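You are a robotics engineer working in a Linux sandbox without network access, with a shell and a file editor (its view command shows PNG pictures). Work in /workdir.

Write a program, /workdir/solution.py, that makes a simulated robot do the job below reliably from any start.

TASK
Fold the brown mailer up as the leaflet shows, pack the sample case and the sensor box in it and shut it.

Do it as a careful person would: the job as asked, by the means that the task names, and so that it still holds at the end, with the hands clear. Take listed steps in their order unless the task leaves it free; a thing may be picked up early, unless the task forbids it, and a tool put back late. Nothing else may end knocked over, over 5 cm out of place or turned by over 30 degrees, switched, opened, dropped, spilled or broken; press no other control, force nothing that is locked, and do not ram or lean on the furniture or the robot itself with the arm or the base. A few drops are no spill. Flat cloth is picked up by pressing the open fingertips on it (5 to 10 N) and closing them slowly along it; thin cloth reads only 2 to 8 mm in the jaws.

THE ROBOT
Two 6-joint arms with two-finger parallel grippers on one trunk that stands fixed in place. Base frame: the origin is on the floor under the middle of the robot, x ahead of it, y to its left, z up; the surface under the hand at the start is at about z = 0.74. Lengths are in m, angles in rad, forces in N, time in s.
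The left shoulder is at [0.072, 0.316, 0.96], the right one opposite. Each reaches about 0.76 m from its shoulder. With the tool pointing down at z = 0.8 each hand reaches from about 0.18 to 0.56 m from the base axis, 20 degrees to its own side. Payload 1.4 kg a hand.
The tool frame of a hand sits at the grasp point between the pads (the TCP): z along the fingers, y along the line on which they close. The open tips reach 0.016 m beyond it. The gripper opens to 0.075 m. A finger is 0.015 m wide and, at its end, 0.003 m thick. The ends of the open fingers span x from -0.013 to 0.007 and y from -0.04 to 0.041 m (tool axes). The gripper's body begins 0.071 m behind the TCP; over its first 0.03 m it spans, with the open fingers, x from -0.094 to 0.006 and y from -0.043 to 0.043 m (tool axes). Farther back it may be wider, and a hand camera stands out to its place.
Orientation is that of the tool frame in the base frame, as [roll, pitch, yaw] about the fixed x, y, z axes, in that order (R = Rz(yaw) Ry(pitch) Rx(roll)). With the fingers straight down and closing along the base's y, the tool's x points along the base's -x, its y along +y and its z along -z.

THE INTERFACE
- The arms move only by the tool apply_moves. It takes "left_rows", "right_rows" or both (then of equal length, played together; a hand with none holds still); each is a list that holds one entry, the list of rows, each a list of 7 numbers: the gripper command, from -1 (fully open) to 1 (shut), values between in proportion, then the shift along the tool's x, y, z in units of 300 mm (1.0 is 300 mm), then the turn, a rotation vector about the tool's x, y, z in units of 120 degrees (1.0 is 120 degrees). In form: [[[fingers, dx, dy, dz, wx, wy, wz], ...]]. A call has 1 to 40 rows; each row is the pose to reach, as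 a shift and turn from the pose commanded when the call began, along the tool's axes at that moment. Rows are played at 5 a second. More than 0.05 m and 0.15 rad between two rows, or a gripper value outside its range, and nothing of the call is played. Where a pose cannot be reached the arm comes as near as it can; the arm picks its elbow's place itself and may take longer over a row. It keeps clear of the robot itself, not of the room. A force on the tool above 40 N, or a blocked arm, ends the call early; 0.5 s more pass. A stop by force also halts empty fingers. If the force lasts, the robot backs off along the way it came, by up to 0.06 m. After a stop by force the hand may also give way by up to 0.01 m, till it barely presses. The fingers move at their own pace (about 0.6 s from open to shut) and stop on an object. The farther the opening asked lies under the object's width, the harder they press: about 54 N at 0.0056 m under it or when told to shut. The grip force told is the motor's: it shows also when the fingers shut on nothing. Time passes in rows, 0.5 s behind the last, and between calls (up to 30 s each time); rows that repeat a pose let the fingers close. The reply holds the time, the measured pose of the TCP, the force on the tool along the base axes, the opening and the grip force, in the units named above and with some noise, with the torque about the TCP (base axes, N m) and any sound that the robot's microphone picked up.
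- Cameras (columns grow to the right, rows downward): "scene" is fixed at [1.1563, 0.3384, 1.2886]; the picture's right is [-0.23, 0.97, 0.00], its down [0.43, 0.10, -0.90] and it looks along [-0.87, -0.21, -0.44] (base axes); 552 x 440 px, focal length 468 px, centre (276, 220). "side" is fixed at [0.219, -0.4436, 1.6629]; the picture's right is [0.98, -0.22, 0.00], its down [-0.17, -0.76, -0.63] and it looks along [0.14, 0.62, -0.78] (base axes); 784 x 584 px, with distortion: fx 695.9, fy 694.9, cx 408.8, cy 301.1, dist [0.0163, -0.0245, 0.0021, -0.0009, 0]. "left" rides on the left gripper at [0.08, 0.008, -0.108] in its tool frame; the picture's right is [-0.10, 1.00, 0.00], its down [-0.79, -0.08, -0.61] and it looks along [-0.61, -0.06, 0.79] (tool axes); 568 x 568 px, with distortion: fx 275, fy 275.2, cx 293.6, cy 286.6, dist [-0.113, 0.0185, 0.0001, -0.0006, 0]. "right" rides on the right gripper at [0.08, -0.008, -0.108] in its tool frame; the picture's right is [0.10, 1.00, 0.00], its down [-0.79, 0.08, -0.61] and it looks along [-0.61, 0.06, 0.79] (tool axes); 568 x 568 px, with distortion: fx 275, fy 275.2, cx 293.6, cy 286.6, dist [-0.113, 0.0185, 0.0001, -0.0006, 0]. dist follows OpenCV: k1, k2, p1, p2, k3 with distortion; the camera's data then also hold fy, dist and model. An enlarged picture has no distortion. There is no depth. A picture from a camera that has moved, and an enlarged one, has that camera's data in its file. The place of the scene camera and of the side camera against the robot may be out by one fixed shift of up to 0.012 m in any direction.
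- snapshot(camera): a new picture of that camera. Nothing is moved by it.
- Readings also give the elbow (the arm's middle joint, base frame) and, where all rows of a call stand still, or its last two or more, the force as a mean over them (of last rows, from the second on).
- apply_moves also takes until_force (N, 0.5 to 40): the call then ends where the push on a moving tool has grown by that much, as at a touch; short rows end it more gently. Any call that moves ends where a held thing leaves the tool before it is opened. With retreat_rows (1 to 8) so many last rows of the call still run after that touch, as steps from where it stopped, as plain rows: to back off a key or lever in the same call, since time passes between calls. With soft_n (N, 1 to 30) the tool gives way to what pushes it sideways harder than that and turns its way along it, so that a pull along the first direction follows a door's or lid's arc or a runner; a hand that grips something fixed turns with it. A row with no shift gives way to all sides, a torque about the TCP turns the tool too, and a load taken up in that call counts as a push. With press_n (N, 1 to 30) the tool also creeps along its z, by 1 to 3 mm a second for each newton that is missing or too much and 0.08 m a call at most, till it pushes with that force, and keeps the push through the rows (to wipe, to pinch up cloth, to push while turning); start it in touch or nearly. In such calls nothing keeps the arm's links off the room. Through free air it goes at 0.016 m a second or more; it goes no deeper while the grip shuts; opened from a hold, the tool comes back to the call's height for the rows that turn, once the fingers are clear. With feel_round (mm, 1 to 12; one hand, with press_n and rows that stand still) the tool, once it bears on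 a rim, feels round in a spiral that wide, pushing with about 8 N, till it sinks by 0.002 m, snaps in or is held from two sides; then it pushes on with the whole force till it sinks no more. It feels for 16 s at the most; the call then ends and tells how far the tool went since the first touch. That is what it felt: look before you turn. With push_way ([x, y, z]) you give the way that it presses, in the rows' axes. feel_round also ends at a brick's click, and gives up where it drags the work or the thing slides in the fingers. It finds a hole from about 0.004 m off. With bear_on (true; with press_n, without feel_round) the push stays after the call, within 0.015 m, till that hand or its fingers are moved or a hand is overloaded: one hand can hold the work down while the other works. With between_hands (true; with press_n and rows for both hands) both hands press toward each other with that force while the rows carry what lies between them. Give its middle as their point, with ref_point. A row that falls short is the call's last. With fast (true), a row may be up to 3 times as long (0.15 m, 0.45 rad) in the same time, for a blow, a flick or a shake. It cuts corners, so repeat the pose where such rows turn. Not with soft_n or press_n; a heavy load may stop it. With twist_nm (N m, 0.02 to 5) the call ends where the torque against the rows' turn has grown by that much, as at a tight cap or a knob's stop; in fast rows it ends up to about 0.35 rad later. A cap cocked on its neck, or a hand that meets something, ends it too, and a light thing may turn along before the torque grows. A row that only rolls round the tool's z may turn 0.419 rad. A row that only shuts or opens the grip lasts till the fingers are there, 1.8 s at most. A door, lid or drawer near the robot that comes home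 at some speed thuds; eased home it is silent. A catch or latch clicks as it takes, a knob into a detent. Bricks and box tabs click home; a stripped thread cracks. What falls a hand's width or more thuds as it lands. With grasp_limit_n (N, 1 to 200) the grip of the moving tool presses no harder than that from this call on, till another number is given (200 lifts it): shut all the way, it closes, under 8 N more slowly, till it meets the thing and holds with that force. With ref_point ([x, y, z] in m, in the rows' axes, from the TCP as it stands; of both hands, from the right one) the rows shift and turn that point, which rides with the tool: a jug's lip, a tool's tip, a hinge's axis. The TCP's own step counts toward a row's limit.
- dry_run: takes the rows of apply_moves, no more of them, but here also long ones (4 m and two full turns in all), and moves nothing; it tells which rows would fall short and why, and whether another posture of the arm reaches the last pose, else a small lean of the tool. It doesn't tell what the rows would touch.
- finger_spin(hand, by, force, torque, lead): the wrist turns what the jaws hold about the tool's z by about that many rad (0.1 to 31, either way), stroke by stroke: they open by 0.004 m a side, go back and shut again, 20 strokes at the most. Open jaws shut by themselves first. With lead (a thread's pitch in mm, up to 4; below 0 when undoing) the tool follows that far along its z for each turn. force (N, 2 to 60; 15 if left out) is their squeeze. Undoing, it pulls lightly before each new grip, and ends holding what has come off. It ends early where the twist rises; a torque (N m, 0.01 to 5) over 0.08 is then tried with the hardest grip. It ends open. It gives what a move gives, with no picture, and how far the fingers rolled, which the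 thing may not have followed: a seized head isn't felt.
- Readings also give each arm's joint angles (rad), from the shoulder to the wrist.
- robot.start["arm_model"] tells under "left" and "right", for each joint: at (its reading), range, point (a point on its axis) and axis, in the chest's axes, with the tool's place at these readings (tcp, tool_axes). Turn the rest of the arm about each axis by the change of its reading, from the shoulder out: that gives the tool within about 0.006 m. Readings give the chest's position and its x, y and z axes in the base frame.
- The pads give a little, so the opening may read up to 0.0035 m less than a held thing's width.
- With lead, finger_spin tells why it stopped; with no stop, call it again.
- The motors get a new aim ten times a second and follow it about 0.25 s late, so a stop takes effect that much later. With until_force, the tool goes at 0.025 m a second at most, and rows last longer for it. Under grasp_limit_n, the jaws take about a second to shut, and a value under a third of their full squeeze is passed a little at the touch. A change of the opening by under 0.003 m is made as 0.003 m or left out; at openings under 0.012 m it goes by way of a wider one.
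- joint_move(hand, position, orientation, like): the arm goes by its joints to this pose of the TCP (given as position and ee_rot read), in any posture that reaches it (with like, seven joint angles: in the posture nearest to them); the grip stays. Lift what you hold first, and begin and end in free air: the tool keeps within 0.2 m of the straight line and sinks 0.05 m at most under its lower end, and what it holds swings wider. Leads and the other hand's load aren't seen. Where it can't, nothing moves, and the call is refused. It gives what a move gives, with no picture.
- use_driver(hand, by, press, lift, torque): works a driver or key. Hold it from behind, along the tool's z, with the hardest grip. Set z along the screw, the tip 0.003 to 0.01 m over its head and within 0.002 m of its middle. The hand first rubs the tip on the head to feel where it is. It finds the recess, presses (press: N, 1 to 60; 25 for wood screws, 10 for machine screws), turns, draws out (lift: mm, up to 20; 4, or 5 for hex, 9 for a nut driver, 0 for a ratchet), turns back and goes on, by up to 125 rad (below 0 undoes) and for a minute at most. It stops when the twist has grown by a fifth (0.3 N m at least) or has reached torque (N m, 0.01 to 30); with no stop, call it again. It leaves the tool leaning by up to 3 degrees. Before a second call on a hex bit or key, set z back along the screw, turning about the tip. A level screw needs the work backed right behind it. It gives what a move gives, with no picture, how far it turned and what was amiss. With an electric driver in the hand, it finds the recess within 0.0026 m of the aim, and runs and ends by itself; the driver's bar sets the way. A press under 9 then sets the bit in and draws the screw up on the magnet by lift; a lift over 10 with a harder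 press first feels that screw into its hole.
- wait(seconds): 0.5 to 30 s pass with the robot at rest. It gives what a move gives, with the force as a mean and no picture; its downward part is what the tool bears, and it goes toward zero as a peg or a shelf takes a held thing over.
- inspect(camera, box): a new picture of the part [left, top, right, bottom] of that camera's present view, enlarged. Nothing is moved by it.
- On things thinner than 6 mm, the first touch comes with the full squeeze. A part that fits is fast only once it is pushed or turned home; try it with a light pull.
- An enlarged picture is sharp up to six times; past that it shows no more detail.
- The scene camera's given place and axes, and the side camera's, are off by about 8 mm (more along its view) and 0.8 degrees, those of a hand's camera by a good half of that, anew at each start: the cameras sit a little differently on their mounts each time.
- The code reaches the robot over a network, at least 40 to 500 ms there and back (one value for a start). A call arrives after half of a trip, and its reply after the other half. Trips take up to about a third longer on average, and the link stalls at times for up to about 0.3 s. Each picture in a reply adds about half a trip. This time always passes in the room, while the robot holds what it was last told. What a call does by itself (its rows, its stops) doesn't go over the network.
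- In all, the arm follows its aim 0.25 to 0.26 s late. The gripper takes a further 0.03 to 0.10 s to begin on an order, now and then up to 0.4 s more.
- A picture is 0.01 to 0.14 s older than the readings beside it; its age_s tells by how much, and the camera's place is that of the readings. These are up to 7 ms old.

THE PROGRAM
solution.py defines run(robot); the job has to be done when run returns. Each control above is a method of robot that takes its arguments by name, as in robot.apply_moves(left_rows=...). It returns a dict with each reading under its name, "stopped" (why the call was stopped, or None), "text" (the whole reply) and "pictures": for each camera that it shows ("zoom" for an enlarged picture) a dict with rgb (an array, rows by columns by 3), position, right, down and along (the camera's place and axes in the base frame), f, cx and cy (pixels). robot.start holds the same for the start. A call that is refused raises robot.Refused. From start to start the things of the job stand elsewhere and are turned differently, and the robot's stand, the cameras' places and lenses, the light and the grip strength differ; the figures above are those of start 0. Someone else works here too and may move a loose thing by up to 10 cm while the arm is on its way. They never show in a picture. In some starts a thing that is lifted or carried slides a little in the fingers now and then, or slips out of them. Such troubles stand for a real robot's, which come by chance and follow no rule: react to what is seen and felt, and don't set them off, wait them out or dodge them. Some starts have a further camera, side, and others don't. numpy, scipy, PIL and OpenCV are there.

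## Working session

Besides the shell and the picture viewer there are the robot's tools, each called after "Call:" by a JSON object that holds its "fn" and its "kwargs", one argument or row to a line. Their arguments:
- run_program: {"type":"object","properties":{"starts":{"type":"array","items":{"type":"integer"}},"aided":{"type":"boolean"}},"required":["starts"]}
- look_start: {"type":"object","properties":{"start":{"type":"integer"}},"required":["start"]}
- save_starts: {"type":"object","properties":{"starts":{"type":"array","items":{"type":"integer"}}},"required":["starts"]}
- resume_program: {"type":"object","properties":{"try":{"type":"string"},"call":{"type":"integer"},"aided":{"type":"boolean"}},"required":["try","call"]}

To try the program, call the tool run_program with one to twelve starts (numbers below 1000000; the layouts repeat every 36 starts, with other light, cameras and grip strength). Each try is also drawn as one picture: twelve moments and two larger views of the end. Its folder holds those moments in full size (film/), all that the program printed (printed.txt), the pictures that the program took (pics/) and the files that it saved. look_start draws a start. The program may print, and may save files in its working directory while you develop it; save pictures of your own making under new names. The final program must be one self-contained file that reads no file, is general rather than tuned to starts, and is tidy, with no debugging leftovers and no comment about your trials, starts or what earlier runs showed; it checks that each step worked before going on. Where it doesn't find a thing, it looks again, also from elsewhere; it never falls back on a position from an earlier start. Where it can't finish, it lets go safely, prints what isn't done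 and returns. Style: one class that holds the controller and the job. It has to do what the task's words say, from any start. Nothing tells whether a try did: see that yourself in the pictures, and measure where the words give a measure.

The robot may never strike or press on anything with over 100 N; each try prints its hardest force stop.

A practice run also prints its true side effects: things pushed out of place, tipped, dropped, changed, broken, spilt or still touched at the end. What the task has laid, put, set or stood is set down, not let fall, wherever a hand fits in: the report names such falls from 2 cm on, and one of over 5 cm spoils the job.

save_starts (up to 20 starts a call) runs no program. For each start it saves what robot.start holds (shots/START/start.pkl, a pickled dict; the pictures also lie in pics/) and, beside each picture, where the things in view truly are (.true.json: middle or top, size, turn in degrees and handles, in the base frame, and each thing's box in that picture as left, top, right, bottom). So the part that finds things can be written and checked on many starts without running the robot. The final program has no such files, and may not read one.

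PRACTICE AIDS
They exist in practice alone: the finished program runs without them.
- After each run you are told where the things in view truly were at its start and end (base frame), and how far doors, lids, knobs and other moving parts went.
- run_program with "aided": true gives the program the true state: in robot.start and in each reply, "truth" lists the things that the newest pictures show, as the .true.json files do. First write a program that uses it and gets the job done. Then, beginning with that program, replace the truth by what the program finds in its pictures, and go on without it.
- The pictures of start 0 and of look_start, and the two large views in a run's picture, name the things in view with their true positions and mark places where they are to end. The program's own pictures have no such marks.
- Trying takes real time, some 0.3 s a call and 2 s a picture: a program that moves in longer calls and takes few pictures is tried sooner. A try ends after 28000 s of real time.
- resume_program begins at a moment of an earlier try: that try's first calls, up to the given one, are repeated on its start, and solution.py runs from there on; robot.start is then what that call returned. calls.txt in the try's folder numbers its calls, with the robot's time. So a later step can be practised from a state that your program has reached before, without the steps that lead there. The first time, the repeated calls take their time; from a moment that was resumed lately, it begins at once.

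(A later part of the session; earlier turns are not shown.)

```bash
cd /workdir && cat src/d_job.py
```

```text
    # ------------------------------------------------------------ finding things

    def attempt(self, what, act, tries=4):
        """Do a step, and after a mishap let go, find the mailer again and repeat it."""
        for tried in range(tries):
            try:
                if tried:
                    self.let_go()
                    self.find_mailer()
                return act()
            except RuntimeError as mishap:
                self.mishap(mishap)
                if tried == tries - 1:
                    raise
                print(f'Trying again to {what}: {mishap}.')

    def let_go(self):
        """Set down what is carried, open the fingers a little, draw both hands back and take them out of the way."""
        if self.load:
            self.lift(95)
            self.park()
        for s in SIDES:
            if self.headroom(s, *self.by(s)) < 60:
                self.grip(s, max(self.gap[s], min(self.read_gap(s) + 14, OPEN)), push=NO_PUSH, grasp_limit_n=200)
                self.go(s, self.by(s, (0, 0, 15), back=50))
        for s in sorted(SIDES, key=lambda t: self.route(t, *self.rest(t, self.gap[t]))[1]):
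            self.retire(s)

    def overview(self, sides=SIDES, aside=0):
        """Pictures of the whole table."""
        pictures = []
        for s in sides:
            for eye, target, roll in (((330, -400, 380), (470, -500, 0), -40), ((270, -300, 380), (380, -350, 0), 40),
                                      ((330, -200, 380), (470, 100, 0), 40), ((330, -200, 380), (470, -50, 0), -40)):
                eye, target = np.multiply(eye, (1, s, 1)), np.multiply(target, (1, s, 1))
                self.travel(s, self.viewpoint(s, eye - aside * (X / 2 + Z), target, s * roll))
                pictures.append(self.shoot(s))
            self.retire(s)
        return pictures

    def search(self, thing, pictures, middle, spread):
        table = cv2.morphologyEx(self.table, cv2.MORPH_CLOSE, np.ones((19, 19), 'u1')) if thing in ITEMS else None
        return hunt(self.views(pictures), marks(thing, self.scene), middle, spread, table)

    def sight(self, s, *guesses, picture=None):
        """Look, and insist that the mailer is seen."""
        seen = self.look(s, *guesses, picture=picture)
        if seen['mailer'] < 0.47:
            raise RuntimeError('the mailer is not where it was')
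        return seen

    def find_mailer(self):
        """Look the table over, and find where the mailer has got to and how it is folded."""
        for aside, spread in ((0, (160, 160, 60)), (60, (250, 450, 180))):
            pictures, state, cov = self.overview(aside=aside), self.state.copy(), self.cov.copy()
            place, _ = self.search('mailer', pictures, self.value('mailer'), spread)
            pictures = self.clearest(pictures, planar(*place))[:3]
            self.refold(pictures, [self.value('mailer'), place])
            if np.mean([self.look(picture['hand'], picture=picture)['mailer'] for picture in pictures]) > 0.55:
                return
            self.state, self.cov = state, cov
        raise RuntimeError('cannot find the mailer')

    def clearest(self, pictures, box):
        """Pictures in the order of how much they show of the blank at a pose."""
        return sorted(pictures, key=lambda picture: -shade(self.views([picture]), 'card', carried(box, OUTLINE))[1].sum())

    def survey(self):
        """Find the flat blank, the items, and the free part of the table."""
        self.let_go()
        pictures = [picture for s in SIDES for picture in self.find_blank(s)]
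        self.table = table_map(self.views(pictures), self.box)
        x, y, _ = TABLE_CELLS.transpose(2, 0, 1)
        self.depth = min(x[(self.table < 8) & (abs(y) < 150) & (x > 600)], default=900) + 4
        self.note('depth',self.depth)
        for item in ITEMS:
            self.find_item(item, pictures)

    def find_blank(self, s):
        """Find the flat blank with a hand whose flaws are not known yet, and learn them roughly."""
        for aside in (0, 40, 80):
            pictures, state, cov = self.overview([s], aside), self.state.copy(), self.cov.copy()
            place, _ = self.search('blank', pictures, (420, 50, 0), (260, 400, 180))
            self.believe('mailer', place, (30, 30, 5))
            if min([self.look(s, picture=picture)['mailer'] for picture in self.clearest(pictures, self.box)][:2]) > 0.6:
                self.attempt('measure the hands against the blank', lambda: self.calibrate(s))
                return pictures
            self.state, self.cov = state, cov
        raise RuntimeError('cannot find the mailer')

    def calibrate(self, s):
        """Look at the flat blank in varied postures, to learn where the hand and its camera truly are."""
        rng, middle, offers = np.random.default_rng(), carried(self.box, (0, 60, 0)), []
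        for _ in range(3000):
            R = lean(np.r_[polar(rng.uniform(0, 360)), 0], rng.uniform(-35, 5), -s * rng.uniform(-10, 40))
            sight = R @ unit(TIP - self.mount[s][:3, 3] + 15 * X)
            T = pose(R, middle - sight * rng.uniform(230, 330) - R @ self.mount[s][:3, 3])
            if self.spare({s: [(T, OPEN)]}) > 24 and self.headroom(s, T, OPEN) > 30:
                offers.append((T, inverse(s, T)))
            if len(offers) == 50:
                break
        visited, pictures = [self.joints(s)], []
        while len(pictures) < min(8, len(offers)):
            T, q = max(offers, key=lambda offer: np.linalg.norm(offer[1] - visited, axis=1).min())
            self.travel(s, (T, OPEN))
            visited.append(q)
            pictures.append(self.shoot(s))
            self.sight(s, picture=pictures[-1])
            if len(pictures) >= 3 and self.find_fingertips(s, pictures):
                self.note('calibrated',len(pictures))
                return self.retire(s)
        raise RuntimeError('the fingertips did not show')

    def find_item(self, item, pictures=()):
        for aside in (None, 0, 40, 80)[not pictures:]:
            pictures = pictures if aside is None else self.overview(aside=aside)
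            place, score = self.search(item, pictures, (480, 50, 0), (350, 680, 180))
            self.note(item,place,score)
            if score > 0.55:
                return self.believe(item, (*place, 0), (6, 6, 6, 0.01))
        raise RuntimeError('cannot find the ' + item)

    # ------------------------------------------------------------ handling the items

    def grasps(self, item):
        """Ways to take an item across its width, as hand and tool pose in the item's frame, the upright first."""
        ways = grid(SIDES, SIDES, (0, 12, -12, 24, -24, 36, -36), (0, 6, -6), (0, 15, -15, 30, -30))
        for s, flip, along, across, offset in sorted(ways, key=lambda w: abs(w[2:]) @ (1, 3, 0.7)):
            R = lean(flip * X, along, across)
            low = (ITEMS[item][1] / 2 + 10) * abs(R[2, 1]) + 6 * abs(R[2, 0])
            yield int(s), pose(R, np.array([offset, 0, max(5, 2 + low)]) - R @ TIP)

    def grasp(self, item, upright=False):
        """The best grasp within reach for an item where it lies, or None."""
        place = planar(*self.value(item))
        for s, hold in self.grasps(item):
            if upright and hold[2, 2] > -0.999:
                return None
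            if all(self.reachable(s, pose(p=z * Z) @ place @ hold, OPEN, 18) for z in (0, 45)):
                return s, hold
        return None

    def still_there(self, s, item):
        """Look at an item from close by; if it has been moved, find it again."""
        before = self.value(item)
        self.doubt(item, (5, 5, 4, 0))
        if (self.look(s)[item] or 0) > 0.6:
            return np.linalg.norm(self.value(item) - before) < 12
        place, score = self.search(item, [self.shoot(s)], before[:3], (130, 130, 180))
        self.note(item,'near',place,score)
        self.believe(item, (*place, 0), (6, 6, 6, 0.01)) if score > 0.55 else self.find_item(item)
        return False

    def rake(self, item):
        """Draw an item that lies too far off nearer, with the shut fingertips pressed on its top."""
        def room(pull):
            corners = footprint(item, pose(p=pull) @ planar(*place))
            return min(20, from_things(np.c_[corners, np.zeros((6, 2))], placed(self.scene))[:len(PANELS)].min())

        def raking(tilt, roll):
            R = lean(about(Z, roll) @ home, *tilt * home[:2])
            return [(pose(R, top + shift - R @ TIP), 0) for shift in (40 * Z, 0, pull)]

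        place = self.value(item)
        top = np.r_[place[:2], ITEMS[item][2] + 4]
        s = min(SIDES, key=lambda t: np.linalg.norm(SHOULDER[t] - top))
        home = unit((SHOULDER[s] - top) * (1, 1, 0))
        pull = max((100 * about(Z, turn) @ home for turn in (0, 20, -20, 40, -40)), key=room)
        way = self.choose(itertools.starmap(raking, itertools.product((25, 35, 45, 55, 65), (90, -90))), lambda way: {s: way})
        if way is None:
            raise RuntimeError(f'the {item} is out of reach')
        self.travel(s, way[0])
        if self.still_there(s, item):
            shift = pose(p=(self.value(item) - place)[:3] * (1, 1, 0))
            self.bear_down(s, (shift @ way[1][0], 0), 4)
            self.go(s, (shift @ way[2][0], 0), step=7)
            self.rep(s,'raked')
            self.ease_off(s)
            self.believe(item, self.value(item) + np.r_[pull, 0], (10, 10, 10, 0.01))
            self.still_there(s, item)

    def pick(self, item, upright=False):
        """Grasp an item; the load is then the hand, the item and the tool's pose in the item's frame."""
        for _ in range(6):
            way = self.grasp(item, upright) or self.grasp(item)
            if way is None:
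                self.rake(item)
                continue
            s, hold = way
            if self.headroom(-s, *self.by(-s)) < 60:
                self.retire(-s)
            self.travel(s, (pose(p=45 * Z) @ planar(*self.value(item)) @ hold, OPEN))
            if self.still_there(s, item) and self.reachable(s, planar(*self.value(item)) @ hold, OPEN, 9):
                T = planar(*self.value(item)) @ hold
                self.go(s, (pose(p=28 * Z) @ T, OPEN), (T, OPEN), step=7, hold=2)
                self.grip(s, 0, hold=6, grasp_limit_n=12)
                self.rep(s,'grasp')
                if self.holds(s, item):
                    self.load = s, item, hold
                    return self.forget(item)
                self.grip(s, OPEN, grasp_limit_n=200)
                self.go(s, self.by(s, (0, 0, 45)))
        raise RuntimeError('cannot grasp the ' + item)

    def holds(self, s, item):
        return abs(self.read_gap(s) - ITEMS[item][1]) < 6

    def carry(self, *way, **options):
        s, item, _ = self.load
        self.go(s, *[(T, 0) for T in way], **options)
        if not self.holds(s, item):
            self.unload(OPEN)
            self.go(s, self.by(s, (0, 0, 60)))
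            self.retire(s)
            self.find_item(item)
            raise RuntimeError(f'the {item} slipped out')

    def lift(self, height):
        """Bring the load straight up or down to a height above the table."""
        s, _, hold = self.load
        self.carry(pose(p=(height - (self.aim(s) @ np.linalg.inv(hold))[2, 3]) * Z) @ self.aim(s), step=10)

    def unload(self, gap):
        self.grip(self.load[0], gap, hold=4, push=NO_PUSH, grasp_limit_n=200)
        self.load = None

    def slide_plan(self, goal):
        """Poses of the blank on its way to a goal; a long turn is made where the table has most room."""
        now = self.value('mailer')
        turn = wrapped(goal[2] - now[2])
        start, end = (carried(planar(*place), PIVOT)[:2] for place in (now, goal))
        stops = [np.r_[start, now[2]], np.r_[end, now[2] + turn]]
        if abs(turn) > 35:
            middle = min(end[0], self.depth - 295), end[1]
            first = min(np.linalg.norm(middle - start) / 5, abs(turn) - 30) * np.sign(turn)
            stops[1:1] = np.r_[middle, now[2] + first], np.r_[middle, now[2] + turn - 25 * np.sign(turn)]
        path = [stops[0], *[p for a, b in zip(stops[:-1], stops[1:])
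                            for p in np.linspace(a, b, int(abs((b - a) / (25, 25, 7)).max()) + 2)[1:]]]
        return [planar(*place) @ pose(p=-PIVOT) for place in path]

    def spare_place(self, item):
        """A function that tells how far a place for an item is from the mailer's way and from the table's edge."""
        outline = np.vstack([OUTLINE, grid((-200, 200), (-95, 95), [0])])
        swept = np.vstack([carried(T, outline)[:, :2] for T in self.slide_plan((self.flat_x, 0, -90))]
                          + [grid(range(260, 500, 20), (-265, 265))])

        def spare(place):
            corners = footprint(item, planar(*place))
            return np.linalg.norm(swept[:, None] - corners, axis=2).min(), sample(self.table, table_cell(corners)).min()

        return spare

    def swing(self, s, start, end):
        """Tool poses from one to another, turning the way that the wrist allows, without a dip."""
        way = [forward(s, q)[0] for q in np.linspace(inverse(s, start), inverse(s, end), 7)]
        return [pose(T[:3, :3], p) for T, p in zip(way, np.linspace(start[:3, 3], end[:3, 3], 7))]

    def park(self):
        """Set the lifted load down out of the mailer's way, where it can be taken with an upright hand."""
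        s, item, hold = self.load
        here = self.aim(s)
        up = pose(p=(here @ np.linalg.inv(hold))[2, 3] * Z)
        places = grid(range(240, 600, 20), -s * np.arange(240, 560, 15), range(0, 360, 30))
        room = np.array([*map(self.spare_place(item), places)])
        far = np.linalg.norm(places[:, :2] - SHOULDER[s][:2], axis=1)
        merit = np.minimum(np.minimum(room[:, 0], 3 * room[:, 1] - 30), 65) - np.maximum(far - 420, 0) / 2
        turned = abs(wrapped(places[:, 2] - flat(here @ np.linalg.inv(hold))[2]))
        merit -= np.linalg.norm(places[:, :2] - here[:2, 3], axis=1) / 40 + turned / 30
        for place in places[np.argsort(-merit)]:
            T = planar(*place) @ hold
            if self.reachable(s, T, 50) and all(self.reachable(s, P, 50) for P in self.swing(s, here, up @ T)[2::2]):
                break
        self.note('park',place)
        self.carry(*self.swing(s, here, up @ T))
        self.carry(pose(p=-Z) @ T, step=5)
        self.unload(OPEN)
        self.believe(item, (*place, 0), (6, 6, 6, 0.01))
        self.go(s, self.by(s, (0, 0, 60)))
        if (self.look(s)[item] or 0) < 0.5:
            self.find_item(item)
        self.retire(s)

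    def clear_away(self):
        for least, item in itertools.product((35, 15), ITEMS):
            if self.spare_place(item)(self.value(item))[0] < least or not self.grasp(item, upright=True):
                self.pick(item)
                self.lift(30)
                self.park()

    @property
    def flat_x(self):
        """How far from the robot the flat blank is worked on: its lid must stay short of what stands behind."""
        return max(np.clip(self.depth - 332, 325, 390), self.depth - 440)

    @property
    def standoff(self):
        """How much farther off the mailer must lie because the right hand reads nearer to the robot than it is."""
        T = pose(lean(-Y, -25, -15), (280, -80, 35))
        true, read = (from_body(RIGHT, balls(RIGHT, posture(RIGHT, T), OPEN)) for posture in (inverse, self.readings))
        return np.clip(true - read + self.caution - 12, 0, 30)

    @property
    def wall_x(self):
        """How far from the robot the front wall is raised."""
        return max(390 + self.standoff, self.flat_x)

    @property
    def tray_x(self):
        """How far from the robot the side walls are rolled: the floor must lie wholly on the table."""
        return max(365 + self.standoff, self.depth - 464)

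    @property
    def lid_x(self):
        """How far from the robot the lid is shut."""
        return 410 + self.standoff
```

```bash
cd /workdir && cat src/e_walls.py src/g_shut.py
```

```text
    # ------------------------------------------------------------ the walls

    def crank(self, wall, goal, x=None):
        """With the right hand on its ear, turn the front or back wall up to an angle, bringing the mailer to x.

        The lower the ear lies, the more upright and the farther out the fingers come in, to miss the side wall.
        The mailer is moved late, when the lid has risen clear of what stands behind it.
        """
        def way(pinch):
            return [pinch(*angles) for angles in np.linspace(start, (ear_to, goal), 9)[1:]]

        def poses():
            return self.toward(x, 8, 3) if x else [self.box] * 8

        def entry(pinch, back):
            low = np.clip(66 - self.value(ear), 0, 22)
            return self.shifted(pinch(ear_from + low, start[1], 56, back), low * np.array([1.6, 0, -0.4]))

        ear, (ear_from, ear_to, *spot) = (wall + ' ear', RIGHT), (80, 73, 38, 35) if goal < 70 else (75, 91, 30, 43)
        start = ear_from, self.value(wall)
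        pinches = [self.by_ear(ear, lean_by, 1, *spot) for lean_by in range(-40, 60, 3)]
        pinch = self.choose((pinch for pinch in pinches if from_table(pinch(ear_to, goal)[0]) > 6), lambda pinch: {RIGHT: [
            entry(pinch, 30 if wall == 'front' else 18), entry(pinch, 0), pinch(*start),
            *self.along(way(pinch), poses())[3::4]]}, np.inf)
        if pinch is None and goal > 80 and start[1] < 26:
            self.crease_wall(wall, 76)
            return self.crank(wall, goal, x)
        if pinch is None:
            raise RuntimeError(f'the {wall} wall is out of reach')
        self.face(RIGHT, entry(pinch, 30))
        self.take(RIGHT, entry(pinch, 0), pinch(*start, 44), pinch(*start))
        self.haul({RIGHT: way(pinch)}, poses(), push={RIGHT: -5 * Z}, late=True, step=8)
        self.rep(RIGHT,'top')
        self.expect({wall: goal}, 4)
        return pinch

    def crease_wall(self, wall, goal, x=None):
        """Bend the front or back wall up so that it stays raised, and leave the mailer at x."""
        rest = 0.55 * goal - (10 if wall == 'back' else 5)
        if x:
            if self.value(wall) > 0.6 * rest and abs(self.value('mailer')[0] - x) < 12:
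                return
            self.retire(LEFT)
        pinch = self.crank(wall, goal, x)
        self.go(RIGHT, *[pinch(*angles) for angles in np.linspace((73, goal), (85, rest), 4)[1:3]], step=10, hold=0)
        self.release(RIGHT, pinch(85, rest + 2), back=30)
        self.expect({wall: rest}, 4)
        self.expect({(wall + ' ear', RIGHT): 64})
        self.retire(RIGHT)
        self.sight(RIGHT, {}, {wall: 0})
        if self.value(wall) < 0.6 * rest:
            raise RuntimeError(f'the {wall} wall does not stay up')

    def level(self):
        """Press down the floor of a blank that has tipped onto its lid."""
        hold = self.holder(LEFT, [self.rest(RIGHT)], aside=0)
        if hold is None:
            raise RuntimeError('the blank is out of reach')
        self.travel(LEFT, self.shifted(hold, 90 * Z))
        self.go(LEFT, hold, step=4, hold=0)
        self.press(LEFT, -4 * Z, hold=6)
        self.believe('tilt', 0, 0.01)
        self.ease_off(LEFT, 90)
        self.retire(LEFT)
        self.doubt('mailer', NUDGED)
        self.sight(LEFT)

    def raise_front(self):
        """Get a finger under the front wall, sweep it up, pinch it, and so bring the mailer to its place."""
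        def arc(angle, radius, tilt, z):
            (cos, sin), (ahead, out) = polar(angle), polar(tilt)
            R = frame((-0.27, out, -ahead), X)
            return self.at((72, -66.5 - radius * cos, radius * sin + z), R, OPEN, TIP - np.sign(R[1, 1]) * OPEN / 2 * Y)

        def pinch(angle, gap=0):
            waypoint = self.pinching('front', {'front': angle}, (72, -99.5), (-0.27, 1), (1, 0), gap)
            return self.shifted(waypoint, folded('front', {'front': angle})[:3, 2] * max(gap / 2 - 1.5, 0))

        def entry():
            if self.value('front') > 35:
                return arc(35, 80, 10, 50), arc(35, 78, 25, 15), arc(30, 70, 25, 2), arc(28, 55, 25, 2), arc(25, 45, 25, 2)
            return arc(0, 72, 10, 70), arc(0, 72, 25, 25), arc(0, 70, 25, 6), arc(0, 55, 25, 6), arc(10, 50, 25, 4)

        hold = self.holder(LEFT, [entry()[2], arc(65, 42, 25, 2), pinch(93)], aside=0)
        if hold is None:
            raise RuntimeError('the front wall is out of reach')
        self.approach({LEFT: self.shifted(hold, 25 * Z), RIGHT: entry()[0]})
        self.bear_down(LEFT, hold, 25)
        self.doubt('mailer', NUDGED / 2)
        self.sight(RIGHT)
        self.go(RIGHT, *entry()[1:3], step=12, hold=0)
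        self.go(RIGHT, *entry()[3:], step=6, hold=0)
        self.go(RIGHT, arc(25, 42, 25, 2), arc(35, 42, 25, 2), step=6, push=(0, 3, 3), hold=0)
        self.peek(RIGHT,'swept')
        self.go(RIGHT, *[arc(angle, 42, 25, 2) for angle in (45, 55, 65)], step=6, push=(0, 5, 2.5))
        self.peek(RIGHT,'swept')
        self.go(RIGHT, *[pinch(65, gap) for gap in (60, 45, 30, 15, 0)], step=4, hold=3)
        self.peek(RIGHT,'pinch')
        self.check_pinch(RIGHT)
        self.go(RIGHT, *map(pinch, (75, 85, 93)), step=6, push=(0, 2, -6))
        self.peek(RIGHT,'up')
        self.trim[RIGHT] = self.lag(RIGHT) * Z
        self.go(RIGHT, pinch(97), push=-3 * Z)
        self.ease_off(LEFT, 90)
        self.expect({'front': 92}, 3)
        self.expect({('front ear', s): 84 for s in SIDES})
        self.haul({RIGHT: [pinch(97)] * 2}, self.toward(self.tray_x, 2), step=8)
        self.peek(RIGHT,'hauled')
        self.settle(RIGHT, (1, 1, 0), 18)
        self.go(RIGHT, pinch(97), push=-10 * Z, hold=3)
        self.peek(RIGHT,'hauled')

    def straddle(self, s, height=0, roll=0, gap=68):
        """The waypoint at which the slanted edges of the open fingers lie across the top of a side of the mailer."""
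        R = about(X, roll) @ lean(-s * X, 30 * s)
        return self.at((107 * s, -gap / 2 - 2, 60 + height), R, gap, np.array([-28, -np.sign(R[1, 1]) * (gap / 2 + 2), -11]))

    def stand_walls(self):
        """Stand the front and back walls up; the left hand keeps them so by bearing on their ears.

        It comes down from inside, the way that the side wall under it yields. At the end it spreads
        its fingers a little, so that the walls don't lean into the way of the other side wall.
        """
        self.raise_front()
        self.travel(LEFT, self.straddle(LEFT, 70, 14))
        self.sight(LEFT)
        self.go(LEFT, self.shifted(self.straddle(LEFT, 42, 14), 40 * X), hold=0)
        self.go(LEFT, self.straddle(LEFT, 12, 14), step=8)
        self.rep(LEFT,'over')
        self.settle(LEFT, (1, 1, 0))
        self.go(LEFT, self.straddle(LEFT, 0, 14), step=4, hold=0)
        self.press(LEFT, -12 * Z)
        self.rep(LEFT,'press')
        self.grip(RIGHT, 50, push=NO_PUSH)
        self.go(RIGHT, self.by(RIGHT, (25, 0, 70)))
        self.doubt('front', 4)
        self.crank('back', 91)
        self.go(LEFT, self.straddle(LEFT), turn=2.3, push=-24 * Z, hold=3)
        self.rep(LEFT,'both')
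        self.grip(RIGHT, 24, hold=4, push=NO_PUSH)
        self.go(RIGHT, self.by(RIGHT, (0, -5, 50)), self.at((125, -10, 150), lean(TOWARD_ROBOT, 10, -20), 24), step=15)
        self.grip(LEFT, OPEN)
        self.expect({'front': 89, 'back': 90}, 2)
        self.expect({ear: 84 for ear in EARS})
        for panel in TOP:
            self.doubt(panel, 3)
        self.sight(RIGHT)
        if min(self.value('front'), self.value('back')) < 83:
            raise RuntimeError('the walls do not stand')

    def astride(self, s, x, z, tilt, gap):
        """The waypoint that has the inner fingertip at x, z over a side of the mailer, the wrist tilted outward."""
        R = frame((-s * polar(tilt)[1], 0.34, -polar(tilt)[0]), TOWARD_ROBOT)
        return self.at((s * x, -12, z), R, gap, TIP - np.sign(s * R[0, 1]) * gap / 2 * Y)

    def rolled(self, s):
        """Whether a side wall has been rolled before and has kept its bend."""
        return self.value(('ridge', s)) + self.value(('inner', s)) > 50

    def roll_side(self, s):
        """Turn a side wall up and roll its inner half over the ears; a slanted finger presses the ridge down."""
        def finger(*where):
            return self.astride(s, *where)

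        def on_wall(outer, fold, tilt, gap, off=1):
            x, _, z = carried(folded(('inner', s), side_wall(s, outer, fold)), (198 * s, 0, -off))
            return finger(s * x, z, tilt, gap)

        self.face(s, finger(215, 170, 20, 45))
        if self.value(('outer', s)) < 20:
            raise RuntimeError(f'the {NAME[s]} side wall has been pressed flat')
        if not self.rolled(s):
            self.go(s, finger(225, 90, 42, 45), step=30, hold=0)
            self.go(s, on_wall(max(35, self.value(('outer', s))), 7, 42, 45, 8), step=15, hold=0)
            self.go(s, on_wall(65, 10, 42, 45), on_wall(80, 14, 45, 48), on_wall(91, 20, 48, 50), step=8)
            self.rep(s,'upright')
            self.go(s, *[on_wall(91, fold, 55, 52) for fold in (28, 36, 45)], step=6, push=(-3 * s, 0, -4))
        else:
            self.go(s, finger(125, 140, 42, OPEN), finger(118, 85, 42, OPEN), hold=0)
            self.go(s, finger(95, 86, 42, OPEN), finger(56, 102, 42, OPEN), step=8)
            self.peek(s,'upright')
            self.go(s, finger(80, 70, 55, 56), step=6, push=(-3 * s, 0, -2))
        self.peek(s,'level')
        self.go(s, finger(86, 60, 58, 52), step=4, push=(-3 * s, 0, -5), hold=0)
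        self.press(s, (-4 * s, 0, -14))
        self.peek(s,'ridge')
        self.go(s, finger(86, 57, 30, 44), finger(86, 48, 5, 36), step=5, push=(-s, 0, -5), hold=0)
        self.peek(s,'past')
        self.go(s, finger(84, 26, 0, 39), step=4, push=-4 * Z)
        self.rep(s,'deep')

    def push_tabs(self, s):
        """Squeeze a rolled side wall together, and bear down with a grip so light that the pads drag its tabs home."""
        self.go(s, self.astride(s, 89, 26, 0, 31), self.astride(s, 93, 26, 0, 23), self.astride(s, 105, 26, 0, 0),
                step=30, hold=5, push=NO_PUSH)
        for _ in range(4):
            self.grip(s, 0, hold=5, grasp_limit_n=16)
            self.note('grip',self.read_gap(s),self.reply[NAME[s]+'_finger_force'])
            if self.read_gap(s) < 9.8 and self.reply[NAME[s] + '_finger_force'] < 25:
                break
            self.grip(s, self.read_gap(s) + 5, hold=2, grasp_limit_n=200)
            self.grip(s, 0, hold=5)
        self.heard, height = '', self.fingertip(s)[2]
        for force, squeeze in ((24, 16), (34, 16), (34, 10)):
            if 'click' not in self.heard and self.fingertip(s)[2] > height - 12:
                self.go(s, self.by(s), push=(4 * s, force / 4, -force), hold=5, grasp_limit_n=squeeze)
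                self.peek(s,force); self.note(self.reply[NAME[s]+'_force'],self.reply[NAME[s]+'_finger_force'],self.fingertip(s)[2])
        self.go(s, self.astride(s, 105, self.fingertip(s)[2], 0, 0), push=NO_PUSH, hold=2)
        self.grip(s, 30, grasp_limit_n=200)
        self.go(s, self.astride(s, 90, 95, 0, 30), hold=0)

    def seat(self, s):
        """Bear down on a rolled side wall, which presses its tabs home and holds the mailer."""
        self.travel(s, self.straddle(s, 40, gap=64), self.straddle(s, 22, gap=64))
        self.go(s, self.straddle(s, 8, gap=64), step=5, hold=0)
        self.press(s, -26 * Z, hold=4)
        self.peek(s,'seat'); self.note(self.reply[NAME[s]+'_force'])

    def unseat(self, s):
        self.press(s, NO_PUSH)
        self.go(s, self.by(s, (0, -10, 50)), self.by(s, (40 * s, -20, 100)))

    def latch(self, s):
        """Roll a side wall in and lock it, while the other hand holds the mailer."""
        for _ in range(3):
            self.roll_side(s)
            self.push_tabs(s)
            self.expect(side_wall(s, 90, 90), 3)
            self.expect({(ear, s): 90 for ear in ('front ear', 'back ear')}, 1)
            for panel in TOP:
                self.doubt(panel, 2)
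            self.seat(s)
            self.unseat(s)
            self.sight(s, {}, side_wall(s, 48, 54))
            if self.value(('outer', s)) > 80:
                held = {name: angle for name, angle in TRAY.items() if name[-1] != -s}
                self.locked.update(held)
                return self.expect(held, 0.5)
        raise RuntimeError(f'the {NAME[s]} side wall does not stay locked')

    def fold_tray(self):
        """Stand the front and back walls up, and lock the side walls over their ears."""
        if not self.locked:
            if self.value('tilt') > 8:
                self.level()
            if self.value('front') < 35:
                if not self.lies_at(self.wall_x, 10):
                    self.place_blank()
                self.crease_wall('back', 63, self.wall_x)
                self.crease_wall('front', 42, self.wall_x)
            elif not self.lies_at(self.tray_x + 5, 2.5):
                self.crease_wall('back', 88, self.tray_x + 5)
            for s in SIDES:
                if self.value(('outer', s)) < 47 and not self.rolled(s):
                    self.crease(('outer', s))
            for s in SIDES:
                self.ease_off(s)
            self.stand_walls()
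            self.latch(RIGHT)
        self.seat(RIGHT)
        self.press(RIGHT, -17 * Z)
        if self.push[LEFT].any():
            self.unseat(LEFT)
        self.latch(LEFT)
        self.unseat(RIGHT)

    # ------------------------------------------------------------ the lid

    def crease_flap(self):
        """Pinch the flap and bend it forward."""
        def pinch(angle, gap=0, back=0):
            angles = {**TRAY, 'lid': self.value('lid'), 'flap': angle}
            return self.pinching('flap', angles, (45, 299), (-0.5, -0.87), (1, 0), gap, back)

        for item in ITEMS:
            self.forget(item)
        start = self.value('flap')
        self.retire(LEFT)
        self.face(RIGHT, pinch(start, 56, 50))
        self.take(RIGHT, pinch(start, 56), pinch(start))
        self.go(RIGHT, *[self.shifted(pinch(start + (84 - start) * k), 25 * k * Y) for k in np.arange(1, 9) / 8],
                push=-4 * Z, step=8)
        self.peek(RIGHT,'top')
        bent = self.lag(RIGHT)[2] < 15
        self.state[SCENE][:3] = flat(self.box @ pose(p=15 * Y))
        self.doubt('mailer', NUDGED * 2)
        self.release(RIGHT, pinch(46), 40, 50)
        self.expect({'flap': 44 * bent}, 5)
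        self.doubt('lid', 4)
        self.sight(RIGHT, {}, {'flap': 20}, {'flap': 0})
        if self.value('flap') < 30:
            raise RuntimeError('the flap does not stay bent')

    def by_wing(self, s, angle, lid, gap=0, back=0):
        """The waypoint for a hand that pinches a wing from its tip, its camera toward the lid's hinge."""
        way = np.array([-s, -1]) * polar(37 + max(0, lid - 31))
        return self.pinching(('wing', s), {**TRAY, 'lid': lid, ('wing', s): angle}, (144 * s, 215.4), way, (0, -1), gap, back)

    def fold_wings(self):
        """Pinch both wings, fold them forward and lower the lid till they are between the side walls."""
        def now(gap=0, back=0):
            return {s: self.by_wing(s, self.value(('wing', s)), self.value('lid'), gap, back) for s in SIDES}

        self.approach(now(50, 45))
        self.doubt('mailer', NUDGED / 2)
        for s in SIDES:
            self.sight(s)
        self.move({s: [waypoint] for s, waypoint in now(50).items()}, step=12, hold=0)
        self.move({s: [waypoint] for s, waypoint in now().items()}, hold=4)
        for s in SIDES:
            self.rep(s,'pinch')
            self.check_pinch(s)
        stops = {s: np.linspace((self.value(('wing', s)), self.value('lid')), (94, 0), 10)[1:] for s in SIDES}
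        self.haul({s: [self.by_wing(s, *stop) for stop in stops[s]] for s in SIDES}, self.toward(self.lid_x, 9), step=8)
        self.peek(RIGHT,'folded')
        self.move({s: [self.by_wing(s, 94, lid) for lid in range(7, 36, 7)] for s in SIDES},
                  dict.fromkeys(SIDES, -2 * Z), step=6)
        self.peek(RIGHT,'lowered')
        self.go(RIGHT, self.by_wing(RIGHT, 91, 35, 14), hold=4, push=NO_PUSH)
        self.go(RIGHT, self.by_wing(RIGHT, 89, 32, 14, 36))
        self.expect({'lid': 31, **dict.fromkeys(WINGS, 90)}, 4)
        self.doubt('flap', 4)

    def on_flap(self, lid, flap, radius, tilt, off=0, x=-10, gap=0):
        """The waypoint with the right hand's nearer fingertip on the outside of the flap."""
        T, R = folded('flap', {**TRAY, 'lid': lid, 'flap': flap}), lean(X, 32, -tilt)
        return self.at(carried(T, (x, 261.3 + radius, -off)), R, gap, TIP + 4 * X - np.sign(R[1, 1]) * gap / 2 * Y)

    def on_lid(self, lid, radius, tilt, x, gap):
        """The waypoint with the right hand's farther fingertip on the outside of the lid."""
        T, R = folded('lid', {**TRAY, 'lid': lid}), lean(X, 32, -tilt)
        return self.at(carried(T, (x, 131.4 + radius, 0)), R, gap, TIP + 4 * X + np.sign(R[1, 1]) * (gap / 2 + 2) * Y)

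    def lower_lid(self):
        """The right hand takes the lid over from the left and bends it down so far that it keeps the wings in."""
        def finger(lid, off=0):
            return self.on_flap(lid, self.value('flap') + 5, 15, 10, off)

        self.go(RIGHT, self.by(RIGHT, (50, 0, 70), 0))
        self.travel(RIGHT, self.shifted(finger(self.value('lid'), 35), 75 * X))
        self.sight(RIGHT)
        lid = self.value('lid')
        self.go(RIGHT, finger(lid, 25), finger(lid, 10), hold=0)
        self.go(RIGHT, finger(lid + 1), step=4, push=-4 * Z, hold=2)
        self.peek(RIGHT,'on')
        self.go(LEFT, self.by_wing(LEFT, 92, lid, 16), hold=4, push=NO_PUSH)
        self.go(LEFT, self.by_wing(LEFT, 90, lid - 3, 16, 36), hold=0)
        self.go(LEFT, self.by(LEFT, (-70, 0, 15)))
        self.go(RIGHT, *map(finger, np.linspace(lid, 62, 6)[1:]), step=6, push=-2 * Z)
        self.peek(RIGHT,'down')
        self.go(RIGHT, self.by(RIGHT, 50 * Z), self.by(RIGHT, (75, 0, 60)), push=NO_PUSH)
        self.expect({'lid': 36, 'flap': 43}, 4)
        self.doubt('mailer', NUDGED)
        self.sight(RIGHT)

    def back_up(self):
        """Stand the left hand's fingers on the table against the back wall, so that the box cannot slide away."""
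        R = lean(TOWARD_ROBOT, -40)
        self.travel(LEFT, self.at((-140, 105, 60), R, 0), self.at((-48, 92, 15), R, 0), step=25)
        self.go(LEFT, self.at((-48, 82, 6), R, 0), self.at((-48, 73, 5), R, 0), step=4)
        self.settle(LEFT, (0, 1, 0))
        self.press(LEFT, -14 * Z)
        self.rep(LEFT,'backed')
        self.doubt('mailer', NUDGED)

    def tuck(self):
        """Straddle the flap's crease; one finger bends the flap in behind the front wall, the other lowers the lid."""
        def finger(lid, flap, radius=42, off=0):
            tilt = np.degrees(np.arcsin((radius * polar(flap)[1] + 3) / 54)) + lid - 90
            return self.on_flap(lid, flap, radius, max(8, tilt), off, -58, 52)

        self.back_up()
        self.sight(RIGHT)
        lid, flap = self.value('lid'), self.value('flap')
        self.travel(RIGHT, finger(lid, flap, off=25))
        self.go(RIGHT, finger(lid, flap, off=3), step=8)
        self.go(RIGHT, finger(lid + 4, 70), finger(lid + 6, 95), push=(0, 2.5, -1), step=4, hold=0)
        self.go(RIGHT, finger(lid + 10, 118), finger(52, 124), push=(0, 3.5, -2), step=4, hold=2)
        self.settle(RIGHT, (0, 1, 1))
        self.peek(RIGHT,'bent')
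        if np.linalg.norm(self.lag(RIGHT)[1:]) > 12:
            raise RuntimeError('the flap does not bend in')
        self.go(RIGHT, finger(60, 124), finger(67, 121), finger(73, 118, 38), push=(0, 2.5, -5), step=4, hold=2)
        self.settle(RIGHT, (0, 1, 1))
        self.peek(RIGHT,'in')
        self.go(RIGHT, self.on_lid(74, 78, 10, -58, 64), self.on_lid(78, 80, 0, -58, OPEN), push=-4 * Z, step=5)
        self.go(RIGHT, self.on_lid(90, 80, 0, -58, OPEN), push=-12 * Z, step=4, hold=3)
        self.peek(RIGHT,'pressed')
        self.lid_down = self.lag(RIGHT)[2] < 1
        self.ease_off(RIGHT)
        self.ease_off(LEFT, 5)
        self.go(LEFT, self.by(LEFT, (-20, 20, 10)), self.by(LEFT, (-90, 30, 60)))
        self.expect({'lid': 90, 'flap': 90}, 3)

    def press_lid(self):
        """Press home a lid whose flap is in."""
        lid = self.value('lid')
        self.travel(RIGHT, self.shifted(self.on_lid(lid, 105, 0, 0, 0), 30 * Z))
        self.go(RIGHT, *[self.on_lid(angle, 105, 0, 0, 0) for angle in (lid, 90)], push=-16 * Z, late=True, step=5, hold=4)
        self.peek(RIGHT,'pressed')
        self.lid_down = self.lag(RIGHT)[2] < 2
        self.ease_off(RIGHT)
        self.expect({'lid': 90, 'flap': 90}, 3)

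    def shut(self):
        """Fold the wings and the flap, tuck them in, and see that the lid stays down."""
        if self.value('lid') < 65 or self.value('flap') < 80:
            self.place_tray(self.tray_x + 15 if min(map(self.value, WINGS)) < 75 else self.lid_x - 5)
            if self.value('flap') < 30:
                self.crease_flap()
            if min(map(self.value, WINGS)) < 75:
                self.fold_wings()
                self.lower_lid()
            self.tuck()
        else:
            self.press_lid()
        for s in SIDES:
            self.retire(s)
        self.doubt('mailer', NUDGED)
        for s in SIDES:
            self.sight(s, {}, {'lid': 80, 'flap': 92}, {'lid': 70, 'flap': 35}, {'lid': 50, 'flap': 55})
        if not self.lid_down or self.value('lid') < 86 or self.value('flap') < 80:
            raise RuntimeError('the lid is not shut')

    # ------------------------------------------------------------ the job

    def work(self):
        steps = [('find the things', self.survey, 1), ('clear the things out of the way', self.clear_away, 4),
                 ('crease the blank', self.crease_blank, 6), ('fold the mailer up', self.fold_tray, 4),
                 ('pack the things', self.pack, 5), ('shut the lid', self.shut, 4)]
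        try:
            while steps:
                self.attempt(*steps[0])
                del steps[0]
            print('The mailer is folded, packed and shut.')
        except (RuntimeError, self.robot.Refused) as mishap:
            print(f'Stopped: {mishap}. Still to do:', ', '.join(what for what, *_ in steps) + '.')
            with contextlib.suppress(RuntimeError, self.robot.Refused):
                self.let_go()
```

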